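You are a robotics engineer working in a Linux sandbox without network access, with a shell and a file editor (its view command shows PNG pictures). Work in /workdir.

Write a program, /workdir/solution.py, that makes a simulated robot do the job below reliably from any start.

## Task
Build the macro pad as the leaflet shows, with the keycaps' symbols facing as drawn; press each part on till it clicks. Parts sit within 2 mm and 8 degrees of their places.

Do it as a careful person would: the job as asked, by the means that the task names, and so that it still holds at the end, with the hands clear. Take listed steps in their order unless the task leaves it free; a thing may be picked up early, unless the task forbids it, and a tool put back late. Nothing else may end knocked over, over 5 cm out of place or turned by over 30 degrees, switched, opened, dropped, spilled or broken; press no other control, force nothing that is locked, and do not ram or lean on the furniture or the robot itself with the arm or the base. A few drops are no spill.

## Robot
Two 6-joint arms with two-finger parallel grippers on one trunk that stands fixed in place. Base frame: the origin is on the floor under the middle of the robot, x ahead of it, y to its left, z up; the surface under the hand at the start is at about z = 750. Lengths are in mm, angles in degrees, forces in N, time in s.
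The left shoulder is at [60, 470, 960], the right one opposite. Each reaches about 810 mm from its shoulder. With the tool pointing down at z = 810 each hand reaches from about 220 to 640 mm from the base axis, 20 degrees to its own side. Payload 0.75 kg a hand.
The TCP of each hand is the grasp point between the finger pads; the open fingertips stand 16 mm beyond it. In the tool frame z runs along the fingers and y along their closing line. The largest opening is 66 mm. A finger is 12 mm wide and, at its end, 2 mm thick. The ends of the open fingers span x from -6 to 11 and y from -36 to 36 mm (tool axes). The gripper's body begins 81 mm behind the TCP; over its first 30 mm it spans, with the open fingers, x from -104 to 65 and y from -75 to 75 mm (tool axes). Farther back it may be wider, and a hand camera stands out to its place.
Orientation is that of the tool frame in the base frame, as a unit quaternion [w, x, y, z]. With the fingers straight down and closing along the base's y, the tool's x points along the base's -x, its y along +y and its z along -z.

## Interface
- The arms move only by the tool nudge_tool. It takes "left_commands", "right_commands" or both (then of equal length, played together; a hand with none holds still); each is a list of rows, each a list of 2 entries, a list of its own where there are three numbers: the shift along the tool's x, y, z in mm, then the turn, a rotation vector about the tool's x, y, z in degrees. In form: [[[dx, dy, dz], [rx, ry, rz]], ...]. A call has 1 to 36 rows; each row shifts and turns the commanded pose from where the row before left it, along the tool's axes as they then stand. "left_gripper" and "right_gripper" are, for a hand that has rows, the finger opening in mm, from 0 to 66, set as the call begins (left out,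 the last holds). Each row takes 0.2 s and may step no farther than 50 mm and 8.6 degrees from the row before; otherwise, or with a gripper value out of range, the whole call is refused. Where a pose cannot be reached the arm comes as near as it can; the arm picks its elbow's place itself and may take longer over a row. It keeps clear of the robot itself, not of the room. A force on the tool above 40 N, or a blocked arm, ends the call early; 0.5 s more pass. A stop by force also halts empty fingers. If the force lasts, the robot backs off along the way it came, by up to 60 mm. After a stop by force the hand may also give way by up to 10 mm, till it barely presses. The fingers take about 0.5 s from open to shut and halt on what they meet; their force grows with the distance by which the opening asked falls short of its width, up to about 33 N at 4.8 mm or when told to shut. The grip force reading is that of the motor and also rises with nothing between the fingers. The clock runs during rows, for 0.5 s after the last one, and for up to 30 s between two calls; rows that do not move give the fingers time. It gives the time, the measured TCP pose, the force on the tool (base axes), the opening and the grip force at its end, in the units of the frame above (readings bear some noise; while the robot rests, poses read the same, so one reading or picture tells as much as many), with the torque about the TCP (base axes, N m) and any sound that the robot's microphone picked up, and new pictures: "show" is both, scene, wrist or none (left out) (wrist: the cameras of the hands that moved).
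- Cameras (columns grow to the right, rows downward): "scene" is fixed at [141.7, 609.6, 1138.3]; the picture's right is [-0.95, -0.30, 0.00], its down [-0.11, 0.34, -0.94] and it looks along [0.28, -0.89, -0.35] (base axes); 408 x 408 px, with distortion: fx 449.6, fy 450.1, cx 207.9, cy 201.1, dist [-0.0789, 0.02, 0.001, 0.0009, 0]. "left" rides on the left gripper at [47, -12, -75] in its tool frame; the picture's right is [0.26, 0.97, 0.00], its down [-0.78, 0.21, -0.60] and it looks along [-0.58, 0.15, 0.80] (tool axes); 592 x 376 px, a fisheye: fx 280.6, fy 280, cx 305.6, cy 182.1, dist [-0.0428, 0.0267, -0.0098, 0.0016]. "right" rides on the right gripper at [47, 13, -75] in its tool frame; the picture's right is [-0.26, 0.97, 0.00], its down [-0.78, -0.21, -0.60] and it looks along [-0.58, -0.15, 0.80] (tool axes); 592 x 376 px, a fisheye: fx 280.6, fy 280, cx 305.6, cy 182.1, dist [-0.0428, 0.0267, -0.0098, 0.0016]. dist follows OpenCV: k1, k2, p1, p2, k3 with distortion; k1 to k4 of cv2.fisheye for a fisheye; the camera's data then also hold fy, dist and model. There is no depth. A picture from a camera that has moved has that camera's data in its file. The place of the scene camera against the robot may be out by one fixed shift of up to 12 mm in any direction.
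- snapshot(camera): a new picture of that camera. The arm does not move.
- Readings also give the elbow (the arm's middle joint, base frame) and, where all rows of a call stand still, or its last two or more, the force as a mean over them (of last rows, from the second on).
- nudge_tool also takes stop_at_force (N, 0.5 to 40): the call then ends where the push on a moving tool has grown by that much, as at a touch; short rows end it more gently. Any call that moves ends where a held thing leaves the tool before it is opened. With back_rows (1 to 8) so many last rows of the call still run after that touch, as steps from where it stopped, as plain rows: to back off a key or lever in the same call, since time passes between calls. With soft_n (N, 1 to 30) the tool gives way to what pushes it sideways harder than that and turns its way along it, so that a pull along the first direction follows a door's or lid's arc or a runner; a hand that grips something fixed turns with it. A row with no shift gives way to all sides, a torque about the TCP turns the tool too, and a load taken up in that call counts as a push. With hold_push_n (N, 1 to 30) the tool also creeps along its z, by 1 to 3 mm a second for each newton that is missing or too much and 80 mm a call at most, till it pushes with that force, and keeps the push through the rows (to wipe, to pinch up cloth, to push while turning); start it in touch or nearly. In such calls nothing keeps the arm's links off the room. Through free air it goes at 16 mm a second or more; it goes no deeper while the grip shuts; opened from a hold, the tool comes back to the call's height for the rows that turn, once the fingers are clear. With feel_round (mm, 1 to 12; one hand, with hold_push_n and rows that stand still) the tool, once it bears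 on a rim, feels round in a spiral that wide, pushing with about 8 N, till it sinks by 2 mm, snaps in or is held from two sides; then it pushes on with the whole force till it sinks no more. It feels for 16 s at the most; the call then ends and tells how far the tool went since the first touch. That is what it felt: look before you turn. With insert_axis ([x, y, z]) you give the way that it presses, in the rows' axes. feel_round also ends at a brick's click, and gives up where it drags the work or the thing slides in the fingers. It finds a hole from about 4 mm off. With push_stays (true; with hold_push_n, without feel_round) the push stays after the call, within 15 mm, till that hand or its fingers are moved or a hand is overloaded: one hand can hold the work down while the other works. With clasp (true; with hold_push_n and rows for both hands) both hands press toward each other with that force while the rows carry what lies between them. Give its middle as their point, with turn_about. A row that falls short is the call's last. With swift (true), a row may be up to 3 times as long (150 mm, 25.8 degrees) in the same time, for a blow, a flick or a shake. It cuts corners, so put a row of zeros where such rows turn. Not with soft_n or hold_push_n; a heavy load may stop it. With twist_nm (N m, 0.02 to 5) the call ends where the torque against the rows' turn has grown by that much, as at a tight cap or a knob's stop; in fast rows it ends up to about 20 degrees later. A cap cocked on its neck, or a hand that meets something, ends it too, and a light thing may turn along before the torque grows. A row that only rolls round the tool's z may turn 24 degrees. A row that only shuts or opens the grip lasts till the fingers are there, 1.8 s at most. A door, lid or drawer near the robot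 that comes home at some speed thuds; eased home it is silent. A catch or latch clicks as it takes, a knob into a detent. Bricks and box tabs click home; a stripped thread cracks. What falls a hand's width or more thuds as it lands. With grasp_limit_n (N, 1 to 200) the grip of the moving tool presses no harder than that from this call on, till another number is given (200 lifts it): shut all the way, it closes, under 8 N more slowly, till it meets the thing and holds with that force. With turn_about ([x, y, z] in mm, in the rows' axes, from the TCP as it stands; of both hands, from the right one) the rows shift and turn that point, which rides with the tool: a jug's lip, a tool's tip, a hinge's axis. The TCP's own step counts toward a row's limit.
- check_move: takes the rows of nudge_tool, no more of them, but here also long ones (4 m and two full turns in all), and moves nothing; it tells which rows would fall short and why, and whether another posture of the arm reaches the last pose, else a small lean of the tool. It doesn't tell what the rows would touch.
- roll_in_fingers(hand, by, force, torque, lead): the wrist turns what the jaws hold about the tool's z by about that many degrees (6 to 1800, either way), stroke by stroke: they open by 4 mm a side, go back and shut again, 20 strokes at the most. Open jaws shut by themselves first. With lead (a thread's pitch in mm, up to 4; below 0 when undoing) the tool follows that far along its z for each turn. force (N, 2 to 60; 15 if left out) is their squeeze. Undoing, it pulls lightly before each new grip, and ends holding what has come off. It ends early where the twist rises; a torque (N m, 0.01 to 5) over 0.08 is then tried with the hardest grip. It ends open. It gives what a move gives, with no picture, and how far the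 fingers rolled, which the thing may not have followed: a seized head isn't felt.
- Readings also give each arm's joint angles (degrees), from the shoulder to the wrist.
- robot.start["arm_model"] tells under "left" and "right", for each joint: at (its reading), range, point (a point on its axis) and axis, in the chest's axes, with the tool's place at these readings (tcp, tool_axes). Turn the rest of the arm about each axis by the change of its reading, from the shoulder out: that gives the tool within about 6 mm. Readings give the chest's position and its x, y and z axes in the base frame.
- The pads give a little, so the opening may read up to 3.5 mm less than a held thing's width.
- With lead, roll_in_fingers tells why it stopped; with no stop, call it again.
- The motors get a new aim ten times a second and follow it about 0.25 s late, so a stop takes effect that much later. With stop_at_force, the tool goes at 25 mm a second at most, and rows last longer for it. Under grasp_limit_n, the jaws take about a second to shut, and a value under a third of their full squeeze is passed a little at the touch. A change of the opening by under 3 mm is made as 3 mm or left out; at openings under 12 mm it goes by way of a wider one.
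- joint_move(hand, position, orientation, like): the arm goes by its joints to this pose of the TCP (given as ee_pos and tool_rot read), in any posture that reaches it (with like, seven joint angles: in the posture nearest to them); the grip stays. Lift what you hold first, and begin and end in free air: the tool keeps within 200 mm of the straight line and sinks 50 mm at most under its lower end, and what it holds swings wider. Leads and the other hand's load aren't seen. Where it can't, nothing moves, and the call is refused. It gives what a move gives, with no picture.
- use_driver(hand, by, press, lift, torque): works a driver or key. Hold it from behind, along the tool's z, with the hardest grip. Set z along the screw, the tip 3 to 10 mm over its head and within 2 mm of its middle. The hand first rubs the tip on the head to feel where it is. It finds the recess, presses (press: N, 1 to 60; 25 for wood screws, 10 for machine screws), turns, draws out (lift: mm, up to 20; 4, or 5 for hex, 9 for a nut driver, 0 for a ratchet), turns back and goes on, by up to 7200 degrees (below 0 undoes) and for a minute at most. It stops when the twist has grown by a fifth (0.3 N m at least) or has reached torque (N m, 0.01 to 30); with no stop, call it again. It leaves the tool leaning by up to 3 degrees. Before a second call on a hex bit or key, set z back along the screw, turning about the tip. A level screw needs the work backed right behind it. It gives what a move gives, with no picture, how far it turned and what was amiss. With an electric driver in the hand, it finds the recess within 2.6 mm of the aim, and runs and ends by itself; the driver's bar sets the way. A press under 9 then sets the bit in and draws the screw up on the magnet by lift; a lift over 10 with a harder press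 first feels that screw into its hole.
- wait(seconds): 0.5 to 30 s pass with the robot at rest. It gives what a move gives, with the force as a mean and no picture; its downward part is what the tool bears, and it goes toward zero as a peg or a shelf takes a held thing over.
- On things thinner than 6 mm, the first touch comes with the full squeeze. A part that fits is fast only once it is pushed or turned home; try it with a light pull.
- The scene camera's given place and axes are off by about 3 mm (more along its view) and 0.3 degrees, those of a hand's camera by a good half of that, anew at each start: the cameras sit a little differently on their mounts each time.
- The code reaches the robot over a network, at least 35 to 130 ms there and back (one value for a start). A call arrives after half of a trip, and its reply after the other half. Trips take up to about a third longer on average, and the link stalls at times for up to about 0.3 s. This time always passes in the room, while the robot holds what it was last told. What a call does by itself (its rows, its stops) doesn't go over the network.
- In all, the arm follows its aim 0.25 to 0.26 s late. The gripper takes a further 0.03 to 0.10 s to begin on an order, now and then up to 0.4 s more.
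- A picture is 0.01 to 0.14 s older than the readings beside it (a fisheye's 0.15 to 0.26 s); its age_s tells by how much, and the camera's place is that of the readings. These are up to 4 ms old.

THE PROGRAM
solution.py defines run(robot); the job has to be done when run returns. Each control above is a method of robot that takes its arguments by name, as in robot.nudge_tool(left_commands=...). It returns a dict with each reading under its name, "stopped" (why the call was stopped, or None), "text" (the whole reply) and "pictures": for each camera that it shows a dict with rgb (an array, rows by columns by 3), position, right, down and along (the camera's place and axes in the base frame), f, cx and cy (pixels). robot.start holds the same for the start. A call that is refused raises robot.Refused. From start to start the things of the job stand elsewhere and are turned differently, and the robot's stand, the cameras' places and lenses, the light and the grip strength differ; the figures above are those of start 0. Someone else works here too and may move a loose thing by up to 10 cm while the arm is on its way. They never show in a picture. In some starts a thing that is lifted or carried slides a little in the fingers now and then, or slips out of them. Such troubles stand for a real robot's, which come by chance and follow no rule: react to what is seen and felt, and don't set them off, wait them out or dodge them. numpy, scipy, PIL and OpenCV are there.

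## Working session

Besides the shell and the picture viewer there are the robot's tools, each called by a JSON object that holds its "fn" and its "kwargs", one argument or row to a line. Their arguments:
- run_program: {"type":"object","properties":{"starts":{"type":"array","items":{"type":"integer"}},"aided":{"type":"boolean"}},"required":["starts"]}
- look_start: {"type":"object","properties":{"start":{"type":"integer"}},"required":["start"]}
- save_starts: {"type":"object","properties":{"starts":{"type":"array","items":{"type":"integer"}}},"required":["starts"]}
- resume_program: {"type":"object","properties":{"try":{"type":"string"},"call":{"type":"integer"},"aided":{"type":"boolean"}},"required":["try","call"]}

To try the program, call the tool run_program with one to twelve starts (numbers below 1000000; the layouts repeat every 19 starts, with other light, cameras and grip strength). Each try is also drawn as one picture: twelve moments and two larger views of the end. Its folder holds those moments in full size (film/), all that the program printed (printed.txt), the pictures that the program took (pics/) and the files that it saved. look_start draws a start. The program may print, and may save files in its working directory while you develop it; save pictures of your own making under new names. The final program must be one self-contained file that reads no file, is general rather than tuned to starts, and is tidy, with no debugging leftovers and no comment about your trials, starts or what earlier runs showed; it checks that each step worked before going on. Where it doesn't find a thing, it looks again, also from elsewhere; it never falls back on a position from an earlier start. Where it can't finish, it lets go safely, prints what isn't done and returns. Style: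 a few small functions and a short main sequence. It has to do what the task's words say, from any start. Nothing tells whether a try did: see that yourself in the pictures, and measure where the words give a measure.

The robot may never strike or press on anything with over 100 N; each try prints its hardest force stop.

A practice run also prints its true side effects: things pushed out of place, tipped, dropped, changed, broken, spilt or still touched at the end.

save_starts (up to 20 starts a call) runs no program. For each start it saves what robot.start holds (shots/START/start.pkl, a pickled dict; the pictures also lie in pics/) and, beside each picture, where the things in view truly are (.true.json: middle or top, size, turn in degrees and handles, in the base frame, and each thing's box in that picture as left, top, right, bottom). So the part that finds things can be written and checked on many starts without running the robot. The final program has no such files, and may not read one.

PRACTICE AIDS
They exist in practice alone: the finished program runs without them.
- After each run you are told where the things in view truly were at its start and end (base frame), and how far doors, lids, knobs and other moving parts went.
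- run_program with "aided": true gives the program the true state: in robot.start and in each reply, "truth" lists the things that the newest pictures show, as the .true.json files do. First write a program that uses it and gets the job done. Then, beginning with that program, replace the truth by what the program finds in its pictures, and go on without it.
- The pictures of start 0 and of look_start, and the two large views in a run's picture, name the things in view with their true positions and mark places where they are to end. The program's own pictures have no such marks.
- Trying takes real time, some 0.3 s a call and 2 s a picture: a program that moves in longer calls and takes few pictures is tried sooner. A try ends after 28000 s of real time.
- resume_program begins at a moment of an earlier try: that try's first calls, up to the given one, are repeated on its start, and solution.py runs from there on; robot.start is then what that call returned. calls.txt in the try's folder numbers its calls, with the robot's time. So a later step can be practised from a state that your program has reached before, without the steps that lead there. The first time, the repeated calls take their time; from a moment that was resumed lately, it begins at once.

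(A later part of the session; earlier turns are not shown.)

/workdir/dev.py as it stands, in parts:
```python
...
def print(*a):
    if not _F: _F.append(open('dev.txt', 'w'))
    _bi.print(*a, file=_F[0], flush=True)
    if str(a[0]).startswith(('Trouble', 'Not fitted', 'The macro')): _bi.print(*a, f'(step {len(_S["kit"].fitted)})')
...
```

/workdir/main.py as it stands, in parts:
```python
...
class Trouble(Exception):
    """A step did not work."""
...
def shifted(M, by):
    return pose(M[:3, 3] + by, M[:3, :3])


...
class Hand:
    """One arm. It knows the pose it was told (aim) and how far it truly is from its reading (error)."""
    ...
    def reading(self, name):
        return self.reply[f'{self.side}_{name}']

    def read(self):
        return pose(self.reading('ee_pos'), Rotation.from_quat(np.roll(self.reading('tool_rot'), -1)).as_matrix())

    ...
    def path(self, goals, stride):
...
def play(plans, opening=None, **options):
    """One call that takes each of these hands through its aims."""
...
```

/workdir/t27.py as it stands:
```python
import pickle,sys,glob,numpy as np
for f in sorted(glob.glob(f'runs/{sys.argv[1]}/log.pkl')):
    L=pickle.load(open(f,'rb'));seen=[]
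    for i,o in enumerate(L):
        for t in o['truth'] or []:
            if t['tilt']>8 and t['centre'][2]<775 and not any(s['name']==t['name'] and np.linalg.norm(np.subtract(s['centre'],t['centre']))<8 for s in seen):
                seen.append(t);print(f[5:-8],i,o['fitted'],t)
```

```bash
cd /workdir && for f in runs/02[0-8]*/; do n=$(cat $f/dev.txt $f/printed.txt 2>/dev/null | grep -c "GRIP"); d=$(cat $f/dev.txt 2>/dev/null | grep -c "^Trouble.*left the tool"); e=$(cat $f/printed.txt | grep -c "^Trouble.*left the tool");  echo -n "$(basename $f):$n/$d/$e  "; done; echo; python t27.py '02[4-8]*' | cut -c1-230
```

```text
020_start0:0/0/0  021_start0:0/0/0  021_start7:0/0/0  022_start7:0/0/0  023_start7:0/0/0  024_start0:0/0/0  024_start1:0/0/0  024_start13:0/0/0  024_start15:0/0/0  024_start16:0/0/0  024_start18:0/0/0  024_start3:0/0/0  024_start6:0/0/0  025_start13:0/0/0  025_start7:0/0/0  026_start13:0/0/0  026_start7:0/0/0  027_start19:19/1/1  027_start20:14/0/0  027_start22:19/1/1  027_start25:21/2/2  027_start26:18/0/0  027_start27:28/1/1  027_start32:22/1/1  027_start35:20/1/1  028_start38:7/0/0  028_start39:13/1/1  028_start40:13/0/0  028_start41:22/0/0  028_start43:14/1/1  028_start44:11/0/0  028_start45:11/1/1  028_start46:11/0/0  028_start50:11/0/0  028_start53:8/0/0  028_start54:10/0/0  028_start56:7/0/0  
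027_start19 52 3 {'name': 'key switch', 'centre': [521.0, 19.0, 757.0], 'size': [16.0, 16.0, 18.0], 'yaw': -129.0, 'tilt': 105, 'foot_top_z': [748.0, 767.0]}
027_start22 86 3 {'name': 'key switch', 'centre': [428.0, 38.0, 769.0], 'size': [16.0, 16.0, 18.0], 'yaw': 88.0, 'tilt': 118, 'foot_top_z': [758.0, 781.0]}
027_start25 121 2 {'name': 'key switch', 'centre': [414.0, 104.0, 769.0], 'size': [16.0, 16.0, 18.0], 'yaw': 90.0, 'tilt': 105, 'foot_top_z': [760.0, 779.0]}
027_start27 215 11 {'name': 'yellow keycap', 'centre': [528.0, -157.0, 756.0], 'size': [18.0, 18.0, 12.0], 'yaw': 137.0, 'tilt': 180, 'foot_top_z': [750.0, 761.0]}
027_start35 101 8 {'name': 'key switch', 'centre': [363.0, 200.0, 770.0], 'size': [16.0, 16.0, 18.0], 'yaw': -69.0, 'tilt': 73, 'foot_top_z': [760.0, 780.0]}
028_start38 54 1 {'name': 'key switch', 'centre': [393.0, 125.0, 766.0], 'size': [16.0, 16.0, 18.0], 'yaw': -91.0, 'tilt': 129, 'foot_top_z': [754.0, 777.0]}
028_start38 99 1 {'name': 'key switch', 'centre': [436.0, 73.0, 770.0], 'size': [16.0, 16.0, 18.0], 'yaw': 90.0, 'tilt': 141, 'foot_top_z': [758.0, 782.0]}
028_start39 52 3 {'name': 'key switch', 'centre': [347.0, 132.0, 765.0], 'size': [16.0, 16.0, 18.0], 'yaw': -104.0, 'tilt': 105, 'foot_top_z': [756.0, 775.0]}
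028_start39 110 5 {'name': 'key switch', 'centre': [512.0, 98.0, 769.0], 'size': [16.0, 16.0, 18.0], 'yaw': 82.0, 'tilt': 105, 'foot_top_z': [760.0, 779.0]}
028_start43 55 4 {'name': 'key switch', 'centre': [450.0, 42.0, 766.0], 'size': [16.0, 16.0, 18.0], 'yaw': 117.0, 'tilt': 60, 'foot_top_z': [755.0, 777.0]}
028_start43 84 5 {'name': 'key switch', 'centre': [438.0, 37.0, 765.0], 'size': [16.0, 16.0, 18.0], 'yaw': 115.0, 'tilt': 105, 'foot_top_z': [756.0, 775.0]}
028_start44 40 0 {'name': 'key switch', 'centre': [409.0, 107.0, 770.0], 'size': [16.0, 16.0, 18.0], 'yaw': -93.0, 'tilt': 26, 'foot_top_z': [758.0, 781.0]}
028_start44 82 1 {'name': 'key switch', 'centre': [403.0, 81.0, 770.0], 'size': [16.0, 16.0, 18.0], 'yaw': -90.0, 'tilt': 32, 'foot_top_z': [758.0, 782.0]}
028_start45 71 2 {'name': 'key switch', 'centre': [438.0, 189.0, 770.0], 'size': [16.0, 16.0, 18.0], 'yaw': -90.0, 'tilt': 29, 'foot_top_z': [758.0, 782.0]}
028_start45 91 2 {'name': 'key switch', 'centre': [376.0, 192.0, 769.0], 'size': [16.0, 16.0, 18.0], 'yaw': 89.0, 'tilt': 105, 'foot_top_z': [760.0, 779.0]}
028_start46 49 1 {'name': 'key switch', 'centre': [372.0, 177.0, 770.0], 'size': [16.0, 16.0, 18.0], 'yaw': -91.0, 'tilt': 32, 'foot_top_z': [758.0, 782.0]}
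028_start54 46 1 {'name': 'key switch', 'centre': [360.0, 265.0, 770.0], 'size': [16.0, 16.0, 18.0], 'yaw': -89.0, 'tilt': 32, 'foot_top_z': [758.0, 782.0]}
028_start54 125 4 {'name': 'key switch', 'centre': [360.0, 199.0, 770.0], 'size': [16.0, 16.0, 18.0], 'yaw': -90.0, 'tilt': 32, 'foot_top_z': [758.0, 782.0]}
```

```bash
cd /workdir && for f in runs/027*/dev.txt runs/028*/dev.txt; do grep -n -B7 "^Trouble.*left the tool" $f | grep -E "GRIP|hold|left the tool|PUSH|TEXT" | sed "s|^|$(basename $(dirname $f)) |" | cut -c1-210; done
```

```text
027_start19 109:Trouble: a move was stopped (stopped in row 4 (left hand): the held thing left the tool; the commanded pose is now the measured one)
027_start22 214-  GRIP left 12.8 32.0 moved [ 0.1 -0.1 -0.2] (11.5, 4.5, 'fast') tip [ 0.01 -4.2  11.34] key switch [376.0, 126.0, 768.0] yaw -90.0 tilt 0
027_start22 215:Trouble: a move was stopped (stopped in row 10 (left hand): the held thing left the tool; the commanded pose is now the measured one)
027_start25 345-  PUSH c880 switch feel [  0.1  -2.3  -0.8 -10.9  -1.5   0.3] [-0.1, 1.7, 3.6] 13.1 dt 12.0 clicked True
027_start25 351-  GRIP left 12.8 28.3 moved [ 0.3 -0.1  0.2] (11.5, 4.5, 'fast') tip [-0.04 -3.67 11.61] key switch [411.0, 1.0, 768.0] yaw -90.0 tilt 0
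027_start25 352:Trouble: a move was stopped (stopped in row 5 (left hand): the held thing left the tool; the commanded pose is now the measured one)
027_start25 511-  GRIP right 16.3 29.0 moved [0.1 1.6 0.7] (2, 1.5, 'fast') tip [0.   0.67 2.02] yellow keycap [304.0, -269.0, 764.0] yaw -90.0 tilt 0
027_start25 512:Trouble: a move was stopped (stopped in row 9 (right hand): the held thing left the tool; the commanded pose is now the measured one)
027_start27 389-  GRIP right 16.4 33.1 moved [-0.3 -0.6 -0.3] (2, 3, 'fast') tip [-0.06  2.94  1.81] yellow keycap [327.0, -200.0, 764.0] yaw -90.0 tilt 0
027_start27 390:Trouble: a move was stopped (stopped in row 8 (right hand): the held thing left the tool; the commanded pose is now the measured one)
027_start32 124:Trouble: a move was stopped (stopped in row 2 (left hand): the held thing left the tool; the commanded pose is now the measured one)
027_start35 219-  GRIP left 12.8 28.6 moved [0.1 0.6 0.7] (11.5, 4.5, 'fast') tip [ 0.12 -5.49 11.73] key switch [363.0, 195.0, 769.0] yaw -90.0 tilt 0
027_start35 220:Trouble: a move was stopped (stopped in row 5 (left hand): the held thing left the tool; the commanded pose is now the measured one)
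028_start39 125-  GRIP left 14.5 33.4 moved [ 0.2 -0.3  0.4] (9, 1.5, 20) tip [-0.19 -1.6   8.74] key switch [454.0, 151.0, 768.0] yaw -90.0 tilt 0
028_start39 128-  GRIP left 14.5 32.8 moved [ 0.2 -0.2  0.1] (9, 1.5, 20) tip [-0.19 -1.6   8.74] key switch [478.0, -32.0, 836.0] yaw -89.0 tilt 0
028_start39 132:Trouble: a move was stopped (stopped in row 12 (left hand): the held thing left the tool; the commanded pose is now the measured one)
028_start43 143-  GRIP left 14.3 33.1 moved [ 0.2  0.3 -0.1] (8, 0, 12) tip [-0.03 -0.39  8.6 ] key switch [470.0, 79.0, 768.0] yaw -90.0 tilt 0
028_start43 144:Trouble: a move was stopped (stopped in row 6 (left hand): the held thing left the tool; the commanded pose is now the measured one)
028_start45 165-  GRIP left 14.6 29.8 moved [ 0.2 -0.1 -0.1] (8, 0, 20) tip [-0.03  0.8   7.88] key switch [376.0, 189.0, 768.0] yaw -90.0 tilt 0
028_start45 166:Trouble: a move was stopped (stopped in row 3 (left hand): the held thing left the tool; the commanded pose is now the measured one)
```

```bash
cd /workdir && python - <<'E'
import glob,re
import numpy as np
for f in sorted(glob.glob('runs/02[78]*/dev.txt')):
    for b in open(f).read().split('=====')[1:]:
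        L=b.split('\n');g=None;prev=None
        for l in L:
            if l.startswith('  GRIP'):
                m=re.search(r'GRIP (\w+) ([\d.]+) .* tip \[(.*?)\] (.*)',l);prev=(float(m[2]),np.array(m[3].split(),float),l)
            elif l.startswith('  PUSH'): prev=None
            elif l.startswith('     hold') and prev:
                m=re.search(r'hold ([\d.]+) \[(.*?)\] tip \[(.*?)\] open ([\d.]+)',l);cur=(float(m[4]),np.array(m[3].split(),float),l)
                if abs(cur[0]-prev[0])>.45 or np.linalg.norm(cur[1]-prev[1])>3 or float(m[1])<.55:
                    print(f[5:-8],L[0][:22]);print('   ',prev[2][:170]);print('   ',l[:170])
                prev=cur
E
```

```text
027_start20  9 yellow keycap [ 6. 
      GRIP right 16.5 31.9 moved [-0.6  0.3 -0.1] (2, 1.5, 'fast') tip [-0.02  1.59  1.44] yellow keycap [404.0, -191.0, 764.0] yaw -90.0 tilt 0
         hold 0.75 [ 5.1 -2.8 51.2 -1.9 -1.3  1.6] tip [-0.1  1.3  6.1] open 15.1 yellow keycap [477.0, -13.0, 837.0] yaw -89.0 tilt 2
027_start22  11 teal keycap [-37. 
      GRIP right 17.2 32.3 moved [ 0.4  0.3 -0.2] (2, 1.5, 'slow') tip [-0.14  4.83  3.33] teal keycap [448.0, -250.0, 766.0] yaw -94.0 tilt 0
         hold 0.83 [-1.4 -8.8 45.6 -2.4  1.4  4.6] tip [1.2 8.3 3.5] open 16.7 teal keycap [355.0, -40.0, 838.0] yaw -83.0 tilt 4
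027_start25  0 display [42.  23.5]
      GRIP right 16.0 27.7 moved [0.4 0.1 0.5] (11.5, 3, 'slow') tip [ 0.52  3.54 10.09] key switch [411.0, 1.0, 768.0] yaw -90.0 tilt 0
         hold 0.72 [ -0.9  -8.   61.4 -13.8   4.9   0.2] tip [0.9 6.1 7.9] open 16.0 key switch [411.0, 1.0, 768.0] yaw -90.0 tilt 0
027_start26  11 red keycap [ 6.  5
      GRIP right 16.6 28.1 moved [-4.6  0.2 -0.6] (2, 1.5, 'slow') tip [-0.08  1.69  2.68] red keycap [383.0, -199.0, 764.0] yaw -88.0 tilt 0
         hold 0.85 [ 1.1 -0.  51.9 -0.8 -0.   0.4] tip [0.2 1.7 6. ] open 16.3 red keycap [399.0, 64.0, 841.0] yaw -88.0 tilt 0
027_start27  11 orange keycap [ 6.
      GRIP right 16.1 28.8 moved [1.5 1.7 2.1] (2, 3, 'slow') tip [0.04 3.24 1.96] orange keycap [448.0, -150.0, 764.0] yaw -91.0 tilt 0
         hold 0.83 [ 2.  -6.5 45.6 -1.4 -1.1 -1.2] tip [0.3 4.7 5.3] open 16.1 orange keycap [396.0, -4.0, 835.0] yaw -95.0 tilt 1
027_start32  7 green keycap [ 6.  
      GRIP right 16.7 28.6 moved [  7.3 -11.5   0. ] (2, 3, 'slow') tip [-0.22  3.52  1.51] green keycap [539.0, -227.0, 764.0] yaw -85.0 tilt 1
         hold 0.48 [ 1.9  3.2 54.9 -0.8 -0.1 -3.8] tip [-0.2  3.5  1.5] open 16.3 green keycap [478.0, -7.0, 843.0] yaw -88.0 tilt 0
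027_start32  7 green keycap [ 6.  
      GRIP right 16.3 28.3 moved [0.2 0.1 0. ] (2, 3, 'slow') tip [-0.22  3.52  1.51] green keycap [478.0, -7.0, 843.0] yaw -88.0 tilt 0
         hold 0.36 [-2.2  5.  52.8 -1.2 -0.  -3.8] tip [-0.2  3.5  1.5] open 16.3 green keycap [474.0, -6.0, 839.0] yaw -88.0 tilt 2
027_start35  0 display [42.  23.5]
      GRIP left 15.8 29.1 moved [-0.2 -0.6  0.1] (11.5, 3, 'fast') tip [-0.15 -2.53 11.38] key switch [366.0, 159.0, 768.0] yaw -90.0 tilt 0
         hold 0.66 [ 0.1  0.9 56.7 -0.8 -0.9 -0.4] tip [-0.8 -0.9  6.8] open 15.8 key switch [426.0, 159.0, 768.0] yaw -90.0 tilt 0
028_start40  3 switch [ 6.  -5.1] 
      GRIP left 14.5 31.9 moved [0.  0.  0.1] (7, 0, 20) tip [-0.04  0.94  6.66] key switch [452.0, -42.0, 780.0] yaw -88.0 tilt 9
         hold 0.9 [-0.6 -0.3 62.   1.6 -0.9 -0.1] tip [-0.2  0.5  7. ] open 13.0 key switch [451.0, -43.0, 836.0] yaw -89.0 tilt 2
028_start40  4 switch [-37.   52.1
      GRIP left 14.5 31.7 moved [ 0.2 -0.2  0. ] (7, 0, 12) tip [-0.02 -0.38  7.76] key switch [490.0, 102.0, 769.0] yaw -91.0 tilt 2
         hold 0.84 [-4.   0.4 50.2  1.   0.6 -0.9] tip [ 0.  -0.5  8. ] open 13.0 key switch [404.0, 13.0, 826.0] yaw -88.0 tilt 2
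028_start41  2 switch [ 6.  -5.1] 
      GRIP left 14.4 31.0 moved [ 0.1 -0.1  0.1] (9, 1.5, 20) tip [-0.06 -1.89  6.28] key switch [439.0, 96.0, 768.0] yaw -84.0 tilt 0
         hold 0.69 [-0.6 -2.  60.8 -5.1 -0.5  1.1] tip [-0.3 -1.3  6.4] open 12.8 key switch [404.0, -90.0, 835.0] yaw -90.0 tilt 5
028_start44  1 switch [ 6. 14.] c2
         hold 0.58 [-0.3 -0.3 23.3 -2.4  0.6 -4.4] tip [-0.1 -1.2  6.8] open 14.3 key switch [376.0, -93.0, 803.0] yaw -89.0 tilt 28
         hold 0.54 [-0.  -0.5  6.5 -2.2  0.6 -3.9] tip [-0.1 -1.2  6.8] open 14.3 key switch [376.0, -93.0, 786.0] yaw -88.0 tilt 28
028_start45  5 switch [-37.   -5.1
      GRIP left 13.8 29.9 moved [-0.7 -0.2 -0.6] (9, 0, 12) tip [ 0.05 -0.07  9.03] key switch [376.0, 119.0, 768.0] yaw -91.0 tilt 2
         hold 0.84 [-0.1 -0.8 57.8 -4.1 -1.3 -1. ] tip [-0.1  0.1  9.2] open 13.0 key switch [359.0, 6.0, 834.0] yaw -90.0 tilt 4
028_start46  1 switch [ 6. 33.] c9
      GRIP left 14.3 31.6 moved [ 0.  -0.3  0.4] (8, 0, 20) tip [0.04 0.26 7.24] key switch [373.0, 175.0, 771.0] yaw -90.0 tilt 32
         hold 0.43 [ 5.3 -2.6 60.7 -2.4  0.2 -0.9] tip [0.  0.3 7.2] open 14.3 key switch [401.0, -1.0, 842.0] yaw -90.0 tilt 32
028_start46  1 switch [ 6. 33.] c9
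         hold 0.56 [-1.3  1.9 61.   0.5 -1.8  1.7] tip [ 0.2 -0.8  7.1] open 14.3 key switch [395.0, 1.0, 842.0] yaw -89.0 tilt 31
         hold 0.54 [ 1.2 -1.  22.8  0.5 -1.9  1.9] tip [ 0.2 -0.8  7.1] open 14.3 key switch [398.0, -1.0, 804.0] yaw -89.0 tilt 31
```

```bash
cd /workdir && sed -n 158,168p runs/028_start45/dev.txt | cut -c1-220; sed -n 136,146p runs/028_start43/dev.txt | cut -c1-220; head -5 runs/028_start45/calls.txt; cat runs/028_start45/printed.txt | cut -c1-250; sed -n 340,366p runs/028_start45/calls.txt | tr '\n' ';'
```

```text
  sight#87 c308 left [0.83] board True seen 4 missing before 0 [-0.3  0.1 -3.1  0.7 -1.2 -3.1]
SURVEY [('pad', 396, 11, 0), ('board', 375, 9, 0), ('large k', 314, 214, 0), ('switch', 437, 118, -1), ('switch', 377, 119, 0), ('switch', 438, 154, -1), ('switch', 378, 189, 0), ('switch', 377, 154, 0), ('small k', 313,
===== 2 switch [ 6.  -5.1] c308 [(494, 'left')]
  look#88 c310 t=563 [0.9, 0.98] err [-1.4 -2.2 -3.4  1.2 -0.9 -3.2] switch [377.8 189.3 757.2] -0.6 tip [ 2.1 -2.9 79.8]
  look#89 c312 t=566 [0.93, 0.94] err [-2.2 -2.7 -3.6  0.4 -0.9 -3.4] switch [377.8 189.3 757.2] -1.2 tip [ 1.4 -4.6 27.5]
     settle 6 [-0.   -0.97  0.  ] lag [-2.7  1.4 -4.6]
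  look#90 c319 t=572 [0.81, 0.78] err [-2.2 -2.8 -3.7  0.3 -0.8 -3.3] switch [377.8 189.3 757.2] 0.0 tip [0.  0.8 7.9]
  GRIP left 14.6 29.8 moved [ 0.2 -0.1 -0.1] (8, 0, 20) tip [-0.03  0.8   7.88] key switch [376.0, 189.0, 768.0] yaw -90.0 tilt 0
Trouble: a move was stopped (stopped in row 3 (left hand): the held thing left the tool; the commanded pose is now the measured one)
  sight#92 c329 right [] board False seen 0 missing before 15 [ 2.   1.4  3.   1.5 -1.5  1.4]
  sight#93 c331 right [1.0] board False seen 0 missing before 15 [ 1.1  0.7  3.2  1.4 -1.8  1.4]
  look#51 c250 t=415 [0.49, 0.93] err [-0.6  1.2 -1.2 -0.2  2.6  0.4] switch [469.6  77.2 758.6] 0.0 tip [ 2.1 -3.  29.5]
     settle 12 [ 0.34 -0.38  0.6 ] lag [ 1.4  2.5 -3.8]
  look#52 c263 t=426 [0.59, 0.78] err [-0.5  0.6 -1.   0.5  2.9 -0.2] switch [467.1  77.4 758.6] 0.9 tip [ 2.1 -0.2  7.6]
     settle 15 [ 0.2  -0.14  0.76] lag [2.4 0.5 3.4]
  look#53 c279 t=440 [0.65, 0.83] err [-0.7  0.8 -1.   0.5  2.7 -0. ] switch [469.4  77.5 758.6] 0.5 tip [-2.5  0.2  7.3]
     settle 14 [-0.1   0.72 -0.7 ] lag [-0.   4.1 -4. ]
  look#54 c294 t=452 [0.64, 0.8] err [-0.8  1.1 -1.   0.5  2.5  0.1] switch [469.4  77.5 758.6] -0.4 tip [ 0.  -0.4  8.6]
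  GRIP left 14.3 33.1 moved [ 0.2  0.3 -0.1] (8, 0, 12) tip [-0.03 -0.39  8.6 ] key switch [470.0, 79.0, 768.0] yaw -90.0 tilt 0
Trouble: a move was stopped (stopped in row 6 (left hand): the held thing left the tool; the commanded pose is now the measured one)
  sight#56 c304 right [] board True seen 7 missing before 15 [ 3.6  0.7  0.   0.6  3.8 -4.7]
  sight#57 c306 right [0.95] board True seen 4 missing before 10 [ 1.6  2.   1.2  1.1  3.5 -4.8]
1 3.8 s nudge_tool
2 7.8 s nudge_tool
3 8.5 s nudge_tool
4 10.8 s nudge_tool
5 11.6 s nudge_tool
Trouble: the switch did not click (step 1)
Trouble: the switch did not click (step 2)
Trouble: the switch did not click (step 2)
Trouble: a move was stopped (stopped in row 3 (left hand): the held thing left the tool; the commanded pose is now the measured one) (step 2)
Trouble: the switch is not where it was (step 2)
Trouble: out of time (step 6)
Not fitted: orange keycap, red keycap, white keycap, purple keycap, blue keycap, teal keycap, display, small knob, large knob. (step 6)
340 610.9 s nudge_tool;341 614.1 s nudge_tool;342 616.3 s nudge_tool;343 617.0 s nudge_tool;344 619.5 s nudge_tool;345 620.3 s nudge_tool;346 623.4 s nudge_tool;347 624.1 s nudge_tool;348 627.0 s nudge_tool;349 627.8 s nudge_tool;350 630.4 s nudge_tool;351 631.1 s nudge_tool;352 634.7 s nudge_tool;353 636.9 s nudge_tool;354 637.7 s nudge_tool;355 640.1 s nudge_tool;356 640.9 s nudge_tool;357 644.1 s nudge_tool;358 644.9 s nudge_tool;359 647.9 s nudge_tool;360 648.7 s nudge_tool;361 651.2 s nudge_tool;362 652.0 s nudge_tool;363 654.8 s nudge_tool;364 655.5 s nudge_tool;365 657.6 s nudge_tool;366 658.4 s nudge_tool;
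```

```bash
cd /workdir && sed -n 317,326p runs/028_start45/calls.txt | tr '\n' ';'; cp solution.py sol_028.py; cat > probe.py <<'E'

def run(robot):
    np.set_printoptions(suppress=True, precision=1, linewidth=200)
    h = Hand(robot, 'left')
    h.aim = shifted(h.read(), [-2.7, 1.4, -4.6])
    def rep(tag, r):
        p = h.read()[:3, 3]
        T = [t for t in r.get('truth') or [] if 'switch' in t['name']]
        t = min(T, key=lambda t: norm(np.array(t['centre']) - p)) if T else None
        print(tag, round(r['clock'], 1), p, h.reading('opening'), h.reading('finger_force'), t and (t['centre'], t['yaw'], t['tilt']), r['stopped'])
    def mv(by, stride, **k):
        rows = h.rows(h.path([shifted(h.aim, by)], stride))
        r = robot.nudge_tool(left_commands=rows, **k); h.reply = r
        if r['stopped']: h.aim = h.read()
        return r
    rep('grip', mv([0, 0, 0], 8, left_gripper=0, show='wrist'))
    for k in range(4): rep('up', mv([0, 0, 20], 8, show='wrist'))
    for k in range(8): rep('side', mv([2, -22, 0], 22, show='wrist'))
    for k in range(3): rep('back', mv([0, 150 * (-1) ** k, 0], 30, show='wrist'))
E
cat main.py probe.py > solution.py
```

```text
317 570.8 s nudge_tool;318 571.5 s nudge_tool;319 572.3 s nudge_tool;320 573.8 s nudge_tool;321 576.4 s nudge_tool;322 578.3 s nudge_tool;323 579.5 s nudge_tool;324 580.7 s nudge_tool;325 583.3 s nudge_tool;326 585.6 s nudge_tool;
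```

{"fn": "resume_program", "kwargs": {
  "try": "028_start45",
  "call": 319,
  "aided": true
}}

```text
start 45: the program ran to its end; ended at 591 s after 16 calls; force stops 0; side effects: none; picture: runs/029_start45/film.png
truly, at the start (base frame, mm): key switch middle [435.0, 226.0, 768.0], turned -90.0 degrees; key switch middle [435.0, 191.0, 768.0], turned -90.0 degrees; key switch middle [435.0, 156.0, 768.0], turned -90.0 degrees; key switch middle [435.0, 121.0, 768.0], turned -90.0 degrees; key switch middle [375.0, 226.0, 768.0], turned -90.0 degrees; key switch middle [375.0, 191.0, 768.0], turned -90.0 degrees; key switch middle [375.0, 156.0, 768.0], turned -90.0 degrees; key switch middle [375.0, 121.0, 768.0], turned -90.0 degrees; red keycap middle [387.0, -201.0, 764.0], turned -90.0 degrees; orange keycap middle [447.0, -103.0, 764.0], turned -90.0 degrees; yellow keycap middle [327.0, -152.0, 764.0], turned -90.0 degrees; green keycap middle [447.0, -201.0, 764.0], turned -90.0 degrees; teal keycap middle [447.0, -152.0, 764.0], turned -90.0 degrees; blue keycap middle [327.0, -103.0, 764.0], turned -90.0 degrees; purple keycap middle [387.0, -152.0, 764.0], turned -90.0 degrees; white keycap middle [387.0, -103.0, 764.0], turned -90.0 degrees
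truly, at the end (base frame, mm): key switch middle [400.0, 64.0, 777.0], turned -90.0 degrees; key switch middle [434.0, 155.0, 768.0], turned -90.0 degrees; key switch middle [434.0, 120.0, 768.0], turned -90.0 degrees; key switch middle [400.0, 45.0, 777.0], turned -89.0 degrees; key switch middle [369.0, 196.0, 769.0], turned 85.0 degrees; key switch middle [374.0, 120.0, 768.0], turned -90.0 degrees; red keycap middle [388.0, -201.0, 764.0], turned -90.0 degrees; orange keycap middle [447.0, -103.0, 764.0], turned -90.0 degrees; yellow keycap middle [327.0, -153.0, 764.0], turned -90.0 degrees; green keycap middle [447.0, -201.0, 764.0], turned -90.0 degrees; teal keycap middle [447.0, -152.0, 764.0], turned -90.0 degrees; blue keycap middle [327.0, -104.0, 764.0], turned -90.0 degrees; purple keycap middle [387.0, -152.0, 764.0], turned -90.0 degrees; white keycap middle [387.0, -103.0, 764.0], turned -90.0 degrees; large knob middle [309.0, 214.0, 766.0], turned -90.0 degrees; small knob middle [309.0, 159.0, 766.0], turned -90.0 degrees
grip 573.3 [380.2 200.5 783. ] 14.6 30.0 ([376.0, 189.0, 768.0], -90.0, 0) None
up 574.5 [377.4 200.5 794. ] 14.6 30.8 ([373.0, 190.0, 779.0], -90.0, 1) None
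up 575.7 [376.  201.8 812.2] 14.4 30.6 ([372.0, 192.0, 795.0], -90.0, 2) None
up 576.9 [375.3 202.1 831.9] 14.2 30.1 ([372.0, 192.0, 815.0], -90.0, 2) None
up 578.4 [375.8 201.2 848.4] 0.0 21.8 ([369.0, 196.0, 769.0], 85.0, 106) stopped in row 3 (left hand): the held thing left the tool; the commanded pose is now the measured one
side 579.4 [375.5 181.6 849.5] 0.0 22.4 ([369.0, 196.0, 769.0], 85.0, 105) None
side 580.4 [377.4 159.5 849.1] 0.0 21.9 ([374.0, 155.0, 768.0], -90.0, 0) None
side 581.4 [379.  137.5 849.7] 0.0 22.2 ([374.0, 155.0, 768.0], -90.0, 0) None
side 582.4 [380.3 115.8 848.9] 0.0 21.8 ([374.0, 120.0, 768.0], -90.0, 0) None
side 583.4 [385.4  93.3 848.8] 0.0 22.4 ([400.0, 64.0, 777.0], -90.0, 0) None
side 584.4 [387.7  72.2 848.9] 0.0 21.5 ([400.0, 64.0, 777.0], -90.0, 0) None
side 585.3 [390.6  50.1 847.5] 0.0 21.8 ([400.0, 45.0, 777.0], -89.0, 0) None
side 586.3 [392.9  29.2 848.1] 0.0 22.5 ([400.0, 45.0, 777.0], -89.0, 0) None
back 587.9 [391.7 176.3 841.1] 0.0 22.0 ([369.0, 196.0, 769.0], 85.0, 105) None
back 589.5 [391.4  29.2 847.9] 0.0 22.5 ([400.0, 45.0, 777.0], -89.0, 0) None
back 591.1 [393.5 177.  841.3] 0.0 22.4 ([369.0, 196.0, 769.0], 85.0, 105) None
```

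```bash
cd /workdir && cat > probe.py <<'E'

def run(robot):
    np.set_printoptions(suppress=True, precision=1, linewidth=200)
    h = Hand(robot, 'left')
    h.aim = shifted(h.read(), [-2.7, 1.4, -4.6])
    def rep(tag, r):
        p = h.read()[:3, 3]
        T = [t for t in r.get('truth') or [] if 'switch' in t['name']]
        t = min(T, key=lambda t: norm(np.array(t['centre']) - p)) if T else None
        print(tag, round(r['clock'], 1), p, h.reading('opening'), h.reading('finger_force'), t and (t['centre'], t['yaw'], t['tilt']), r['stopped'] and 'STOP')
    def mv(by, stride, **k):
        rows = h.rows(h.path([shifted(h.aim, by)], stride))
        r = robot.nudge_tool(left_commands=rows, **k); h.reply = r
        if r['stopped']: h.aim = h.read()
        return r
    play({h: [h.aim] * 5}, 0, grasp_limit_n=10)
    rep('grip', mv([0, 0, 0], 8, show='wrist'))
    for k in range(4): rep('up', mv([0, 0, 20], 8, show='wrist'))
    for k in range(4): rep('side', mv([0, 120 * (-1) ** (k + 1), 0], 30, show='wrist'))
E
cat main.py probe.py > solution.py
```

```text
(no output)
```

{"fn": "resume_program", "kwargs": {
  "try": "028_start45",
  "call": 319,
  "aided": true
}}

```text
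start 45: the program ran to its end; ended at 586 s after 10 calls; force stops 0; side effects: pad switch5 is still touched; picture: runs/030_start45/film.png
truly, at the start (base frame, mm): key switch middle [435.0, 226.0, 768.0], turned -90.0 degrees; key switch middle [435.0, 191.0, 768.0], turned -90.0 degrees; key switch middle [435.0, 156.0, 768.0], turned -90.0 degrees; key switch middle [435.0, 121.0, 768.0], turned -90.0 degrees; key switch middle [375.0, 226.0, 768.0], turned -90.0 degrees; key switch middle [375.0, 191.0, 768.0], turned -90.0 degrees; key switch middle [375.0, 156.0, 768.0], turned -90.0 degrees; key switch middle [375.0, 121.0, 768.0], turned -90.0 degrees; red keycap middle [387.0, -201.0, 764.0], turned -90.0 degrees; orange keycap middle [447.0, -103.0, 764.0], turned -90.0 degrees; yellow keycap middle [327.0, -152.0, 764.0], turned -90.0 degrees; green keycap middle [447.0, -201.0, 764.0], turned -90.0 degrees; teal keycap middle [447.0, -152.0, 764.0], turned -90.0 degrees; blue keycap middle [327.0, -103.0, 764.0], turned -90.0 degrees; purple keycap middle [387.0, -152.0, 764.0], turned -90.0 degrees; white keycap middle [387.0, -103.0, 764.0], turned -90.0 degrees
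truly, at the end (base frame, mm): key switch middle [401.0, 63.0, 777.0], turned -90.0 degrees; key switch middle [438.0, 189.0, 770.0], turned -90.0 degrees; key switch middle [436.0, 155.0, 768.0], turned -90.0 degrees; key switch middle [436.0, 120.0, 768.0], turned -90.0 degrees; key switch middle [401.0, 44.0, 777.0], turned -89.0 degrees; key switch middle [376.0, 190.0, 839.0], turned -90.0 degrees; key switch middle [376.0, 155.0, 768.0], turned -90.0 degrees; key switch middle [376.0, 120.0, 768.0], turned -90.0 degrees; red keycap middle [388.0, -202.0, 764.0], turned -90.0 degrees; orange keycap middle [448.0, -104.0, 764.0], turned -90.0 degrees; yellow keycap middle [328.0, -153.0, 764.0], turned -90.0 degrees; green keycap middle [448.0, -202.0, 764.0], turned -90.0 degrees; teal keycap middle [448.0, -153.0, 764.0], turned -90.0 degrees; blue keycap middle [328.0, -104.0, 764.0], turned -90.0 degrees; purple keycap middle [388.0, -153.0, 764.0], turned -90.0 degrees; white keycap middle [388.0, -104.0, 764.0], turned -90.0 degrees
grip 575.5 [380.3 199.5 783.1] 15.0 8.4 ([376.0, 190.0, 768.0], -90.0, 1) None
up 576.7 [378.1 201.7 793.4] 15.0 7.9 ([374.0, 192.0, 778.0], -90.0, 12) None
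up 577.9 [376.8 202.2 812. ] 15.0 8.4 ([373.0, 193.0, 796.0], -90.0, 11) None
up 579.1 [375.6 202.6 831.3] 15.0 8.7 ([372.0, 193.0, 815.0], -90.0, 11) None
up 580.3 [375.7 202.4 851. ] 15.0 7.8 ([372.0, 193.0, 835.0], -90.0, 11) None
side 581.6 [377.7  82.9 861.3] 15.0 8.9 ([374.0, 74.0, 845.0], -90.0, 12) None
side 583.1 [379.4 199.3 854. ] 15.0 8.0 ([376.0, 190.0, 838.0], -90.0, 11) None
side 584.5 [373.8  82.8 859.4] 15.0 8.4 ([371.0, 74.0, 843.0], -90.0, 12) None
side 585.8 [379.8 198.6 855.8] 15.0 8.0 ([377.0, 190.0, 840.0], -90.0, 11) None
```

```bash
cd /workdir && sed -n 96,109p runs/027_start19/dev.txt | cut -c1-200; sed -n 112,124p runs/027_start32/dev.txt | cut -c1-200; python t23.py '027_*' switch 150
```

```text
  sight#39 c227 right [0.86] board True seen 9 missing before 9 [-0.3 -2.9  0.5  0.8 -0.1 -1.6]
  sight#40 c230 left [] board True seen 0 missing before 7 [-0.3 -1.  -1.4 -1.7  2.   3. ]
  sight#41 c232 left [0.91] board True seen 2 missing before 7 [ 2.5 -3.1  0.1 -0.9  2.5  3.4]
  sight#42 c234 left [0.86] board True seen 4 missing before 5 [ 4.  -5.4 -0.4 -0.5  2.9  3. ]
  sight#43 c237 right [0.86] board True seen 10 missing before 5 [-0.6 -5.1 -0.3  1.2 -0.4 -1.7]
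  sight#44 c239 right [0.92] board True seen 5 missing before 5 [-1.  -3.2 -0.1  1.  -0.3 -1.8]
  sight#45 c241 right [0.91] board True seen 4 missing before 5 [-0.4 -0.5  1.7  1.4  0.6 -1.9]
  sight#46 c243 right [0.85] board True seen 5 missing before 5 [-0.1 -3.2  0.4  1.3  0.3 -1.6]
  sight#47 c245 right [0.91] board True seen 5 missing before 5 [-0.1 -2.3  0.7  1.1  0.1 -1.8]
  sight#48 c248 left [0.87] board True seen 9 missing before 5 [ 2.3 -2.1 -0.8 -1.9  2.1  3.8]
  sight#49 c250 left [0.94] board True seen 4 missing before 1 [ 2.  -1.9 -0.6 -1.4  2.1  3.8]
  sight#50 c252 left [0.85] board True seen 0 missing before 1 [ 1.3 -0.1  0.  -1.4  3.   3.3]
  sight#51 c254 left [0.87] board True seen 4 missing before 1 [ 0.8 -2.8 -1.5 -1.5  2.8  2.8]
Trouble: a move was stopped (stopped in row 4 (left hand): the held thing left the tool; the commanded pose is now the measured one)
  BOTH [([382.3, -259.8, 786.8], [-1.2, -1.5, -0.6], 11.8), ([415.3, 228.6, 774.8], [-9.5, 8.5, 10.0], 11.8)]
  BOTH [([381.4, -260.1, 786.8], [-3.1, -2.6, -1.0], 27.7), ([415.8, 229.1, 774.9], [-2.3, 1.7, 0.6], 27.7)]
SLID [-70.55  74.4    0.  ]
===== 0 switch [ 6. 33.] c288 [(543, 'left')]
  look#95 c291 t=544 [0.91, 0.98] err [-1.1  0.6  3.2 -0.8 -0.2  0.6] switch [510.2 201.6 760. ] 0.5 tip [-3.2 -5.1 77.6]
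  look#96 c293 t=547 [0.81, 0.92] err [-0.6  0.9  3.9 -0.5 -0.2  0.5] switch [510.1 201.6 760. ] 0.8 tip [-1.3 -5.4 29. ]
     settle 22 [0.72 0.06 0.65] lag [4.1 1.4 5.5]
  look#97 c316 t=567 [0.76, 0.7] err [-0.6  0.8  3.6 -0.2 -0.1  0.7] switch [510.1 201.6 760. ] 1.1 tip [-0.4 -3.2 10.8]
     settle 14 [0.01 0.42 0.42] lag [0.1 1.7 3.3]
  look#98 c331 t=580 [0.75, 0.77] err [-0.5  0.8  3.  -0.4 -0.   0.7] switch [510.2 201.6 760. ] 1.3 tip [-0.3 -3.4 10.3]
     settle 8 [ 0.02  0.1  -0.8 ] lag [3.7 2.3 3.5]
  look#99 c340 t=588 [0.78, 0.88] err [-0.4  0.7  2.6 -0.4  0.1  0.6] switch [510.2 201.6 760. ] 0.7 tip [ 0.3 -3.1 12.1]
Trouble: a move was stopped (stopped in row 2 (left hand): the held thing left the tool; the commanded pose is now the measured one)
19 3 swi Gl12.7(10.5,3,'slow')z10.9 [-0.2,-0.1,6.6 p0 r0 y-5 z12] Pfe:-0.4,13sF P20:-1.,3sF !click Gl13.0(10.5,3,'slow')z11.7 !LEFT Gl0.0(10.5,3,'slow
19 3 swi Gl12.9(11.5,4.5,'fast')z11.1 [-0.1,0.2,6.5 p-9 r-1 y-5 z9] Pfe:0.2,4sT
19 4 swi Gl12.9(11.5,3,'slow')z11.6 [-0.2,0.1,5.8 p-10 r-2 y-3 z12] Pfe:-3.,5sT
19 5 swi Gl13.2(10.5,3,'slow')z10.4 [0.1,-0.2,6.9 p-6 r-2 y-1 z9] Pfe:1.,5sT
19 6 swi Gl12.9(11.5,4.5,'slow')z11.6 [-0.2,-0.6,6.3 p-11 r-3 y-4 z12] Pfe:-2.8,5sT
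19 7 swi Gl13.0(10.5,4.5,'fast')z10.0 [0.1,0.0,7.1 p-11 r-1 y-4 z12] Pfe:-3.3,3sT
19 8 swi Gl14.6(10.5,4.5,'slow')z10.6 Gl12.9(10.5,4.5,'slow')z10.5 [-0.1,0.3,5.5 p-14 r-0 y-4 z14] Pfe:-4.7,9sT
19 9 swi Gl13.0(10.5,4.5,'fast')z10.3 [-0.3,0.1,7.0 p-11 r-0 y-4 z12] Pfe:-2.4,6sT !found !found !found
20 0 swi Gl14.0(10.5,4.5,'slow')z9.7 Gl12.9(10.5,4.5,'slow')z10.7 [-0.4,0.4,6.3 p-2 r-1 y-4 z10] Pfe:1.4,4sT
20 1 swi Gl12.6(11.5,3,'fast')z11.0 [-0.6,0.3,8.3 p-8 r1 y-3 z10] Pfe:-0.3,5sT
20 2 swi Gl12.6(10.5,3,'slow')z10.9 [-0.5,0.2,6.1 p-9 r-0 y-5 z12] Pfe:-2.1,4sT
20 3 swi Gl12.9(11.5,4.5,'slow')z11.8 [-0.0,-0.4,7.9 p-7 r-1 y-4 z9] Pfe:0.4,5sT
20 4 swi Gl12.9(11.5,3,'fast')z11.9 [0.2,-0.5,6.7 p-6 r-2 y-4 z10] Pfe:-0.1,5sT
20 5 swi Gl12.9(10.5,4.5,'fast')z9.9 [0.2,-0.6,6.1 p-10 r-2 y-4 z8] Pfe:1.2,3sT
20 6 swi Gl12.9(11.5,3,'fast')z11.9 [0.3,-0.5,7.4 p-12 r-1 y-4 z14] Pfe:-4.1,15sT
20 7 swi Gl13.2(10.5,3,'fast')z9.8 [-0.3,-0.2,7.7 p-10 r-2 y-3 z11] Pfe:-1.1,8sT
22 0 swi Gl13.0(10.5,3,'slow')z10.2 [-1.9,-1.8,7.8 p-2 r-4 y-2 z10] Pfe:4.7,17sF P1:5.2,1sF !click Gl13.2(10.5,3,'slow')z9.6 [0.4,0.0,6.7 p-0 r-2 y-3 
22 1 swi Gl13.0(10.5,3,'slow')z10.3 [0.6,-0.4,7.5 p1 r-5 y-2 z9] Pfe:0.9,5sT
22 2 swi Gl12.8(11.5,4.5,'slow')z11.2 [-0.2,-0.6,7.3 p-10 r-1 y-4 z11] Pfe:-1.2,5sT
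22 3 swi Gl12.8(10.5,4.5,'fast')z10.7 [0.1,-0.7,7.3 p-3 r1 y-5 z12] Pfe:-1.6,6sF P20:-1.2,2sF !click Gl13.0(10.5,4.5,'fast')z11.6 [0.4,0.1,7.3 p6 r3 y
22 3 swi Gl12.8(11.5,4.5,'fast')z11.3 !LEFT P6:-16.7,2sF
22 3 swi Gl12.8(11.5,4.5,'slow')z11.8 [0.2,-0.6,6.1 p-9 r0 y-6 z12] Pfe:-3.8,9sT
22 4 swi Gl12.8(10.5,3,'slow')z10.7 [-0.1,-0.2,8.1 p-9 r-1 y-3 z9] Pfe:0.5,5sT
22 5 swi Gl12.8(11.5,3,'slow')z11.7 [0.2,0.1,6.5 p-11 r1 y-4 z13] Pfe:-4.1,14sT !found !found !found
25 2 swi Gl12.9(10.5,4.5,'fast')z9.7 [-0.0,-0.1,6.3 p-7 r-0 y-4 z8] Pfe:0.8,13sF P20:1.,2sF !click Gl13.1(10.5,4.5,'fast')z8.4 [-0.4,1.4,6.4 p-24 r3 y
25 2 swi Gl12.8(11.5,4.5,'fast')z11.4 [-0.1,0.4,5.9 p-2 r1 y-4 z10] Pfe:-0.6,5sT
25 3 swi Gl12.8(11.5,3,'fast')z11.7 [-0.5,0.3,8.0 p-11 r-2 y-3 z11] Pfe:-1.3,5sT
25 4 swi Gl12.9(10.5,4.5,'slow')z10.3 [0.1,0.4,7.3 p-8 r-0 y-4 z10] Pfe:-1.5,5sT
25 5 swi Gl13.8(10.5,3,'fast')z10.1 Gl12.8(10.5,3,'fast')z12.1 [-0.0,0.2,7.1 p-11 r-3 y-3 z10] Pfe:-1.1,5sT
25 6 swi Gl12.9(11.5,3,'slow')z10.7 [-0.7,-0.4,6.5 p-8 r-0 y-3 z10] Pfe:-0.8,12sT
25 7 swi Gl12.8(11.5,4.5,'fast')z11.6 !LEFT Gl0.0(11.5,4.5,'fast')z11.6
25 7 swi Gl12.8(10.5,4.5,'fast')z11.4 [0.4,0.2,6.9 p-14 r-0 y-5 z14] Pfe:-5.,5sT
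25 8 swi Gl12.9(10.5,4.5,'slow')z9.7 [0.2,0.5,6.3 p-11 r-1 y-5 z11] Pfe:-2.1,7sT !found !found !found
26 0 swi Gl12.9(10.5,3,'fast')z10.3 [-0.6,-0.4,7.8 p-0 r-1 y-3 z10] Pfe:0.2,4sT
26 1 swi Gl12.9(10.5,3,'slow')z10.4 [-0.2,-0.3,6.8 p-4 r0 y-2 z11] Pfe:0.,5sT
26 2 swi Gl12.6(11.5,3,'fast')z11.4 [0.2,0.2,7.7 p-5 r-1 y-3 z12] Pfe:-0.2,4sT
26 3 swi Gl12.9(10.5,3,'slow')z10.2 [0.1,-0.0,7.8 p-0 r0 y-2 z9] Pfe:0.4,5sT
26 4 swi Gl12.9(10.5,4.5,'slow')z10.1 [-0.2,-0.2,7.0 p-8 r-2 y-5 z12] Pfe:-1.2,3sT
26 5 swi Gl12.6(11.5,3,'fast')z11.4 [-0.1,0.0,7.7 p-9 r-1 y-3 z11] Pfe:0.8,3sT
26 6 swi Gl12.9(10.5,3,'fast')z10.5 [0.3,-0.3,7.7 p-10 r-2 y-3 z10] Pfe:0.6,7sT
26 7 swi Gl12.9(10.5,4.5,'slow')z9.7 [0.3,-0.1,8.0 p-10 r-1 y-3 z8] Pfe:1.5,4sT
27 2 swi Gl12.7(10.5,3,'slow')z10.9 [-0.2,-0.3,7.6 p-4 r-1 y-3 z10] Pfe:0.6,7sT
27 3 swi Gl12.7(11.5,3,'fast')z12.1 [0.1,0.2,7.0 p-3 r1 y-3 z11] Pfe:-0.3,7sT
27 4 swi Gl13.0(11.5,3,'fast')z11.1 [-0.2,0.0,7.0 p-4 r-1 y-2 z9] Pfe:1.,4sT
27 5 swi Gl12.7(11.5,4.5,'fast')z11.6 [0.7,-0.5,7.5 p-10 r-1 y-3 z9] Pfe:2.5,4sT
27 6 swi Gl13.8(10.5,4.5,'fast')z9.9 Gl12.7(10.5,4.5,'fast')z11.4 [0.3,-1.5,7.4 p-25 r-3 y-3 z8] Pfe:1.1,3sT
27 7 swi Gl14.6(11.5,4.5,'slow')z10.5 Gl12.7(11.5,4.5,'slow')z11.8 [0.2,-0.0,7.1 p-5 r-2 y-5 z12] Pfe:-1.4,3sT
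27 8 swi Gl12.7(10.5,3,'fast')z10.9 [0.1,0.3,7.0 p-10 r-2 y-3 z12] Pfe:-0.7,8sT
27 9 swi Gl12.7(11.5,3,'fast')z11.5 [0.3,-0.2,7.7 p-12 r-2 y-3 z9] Pfe:3.,3sT
32 0 swi !LEFT
32 0 swi Gl12.5(11.5,3,'fast')z11.2 [-0.4,-0.6,7.6 p-1 r-0 y-3 z10] Pfe:0.,6sT
32 1 swi Gl11.8(11.5,3,'fast')z11.2 Gl12.5(11.5,3,'fast')z10.6 [-0.1,-0.5,6.2 p-2 r0 y-2 z11] Pfe:-0.2,6sT
32 2 swi Gl12.9(11.5,4.5,'slow')z11.7 [0.2,-0.1,6.1 p-3 r1 y-4 z11] Pfe:-1.,8sT
32 3 swi Gl12.9(10.5,4.5,'fast')z10.8 [0.2,0.5,6.5 p-3 r-1 y-5 z10] Pfe:-0.5,6sT
32 4 swi Gl12.9(11.5,4.5,'slow')z10.6 [0.1,-0.5,7.7 p0 r-0 y-4 z9] Pfe:0.2,6sT
32 5 swi Gl12.5(10.5,3,'fast')z11.4 [0.6,-0.1,7.6 p-10 r-2 y-4 z12] Pfe:-1.1,8sT
32 6 swi Gl12.9(10.5,4.5,'fast')z10.3 [0.5,0.3,7.6 p-9 r-1 y-4 z10] Pfe:-0.3,7sT
35 3 swi Gl13.9(10.5,3,'slow')z10.1 Gl13.0(10.5,3,'slow')z10.6 [-0.3,0.3,7.7 p-2 r0 y-2 z11] Pfe:0.4,3sT
35 4 swi Gl13.2(10.5,3,'slow')z10.6 [0.5,0.1,6.7 p-3 r1 y-3 z9] Pfe:1.1,4sT
35 5 swi Gl13.0(11.5,4.5,'slow')z11.2 [0.7,-0.0,5.4 p-0 r2 y-5 z10] Pfe:0.5,6sT
35 6 swi Gl12.8(10.5,3,'fast')z10.9 [0.1,0.1,6.6 p-0 r0 y-2 z11] Pfe:-0.6,4sT
35 7 swi Gl13.0(10.5,3,'fast')z11.2 [0.5,-0.7,7.2 p-1 r2 y-3 z10] Pfe:0.4,3sT
35 8 swi Gl12.8(11.5,4.5,'fast')z11.7 !LEFT Gl0.0(11.5,4.5,'fast')z11.7
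35 8 swi Gl12.8(11.5,3,'slow')z11.2 [0.2,-0.4,8.0 p-13 r-2 y-3 z9] Pfe:3.4,6sT
35 9 swi Gl12.8(11.5,4.5,'slow')z11.7 [0.5,-0.5,7.2 p-1 r-9 y-6 z13] Pfe:-0.4,3sT !found !found
35 10 swi !t was
```

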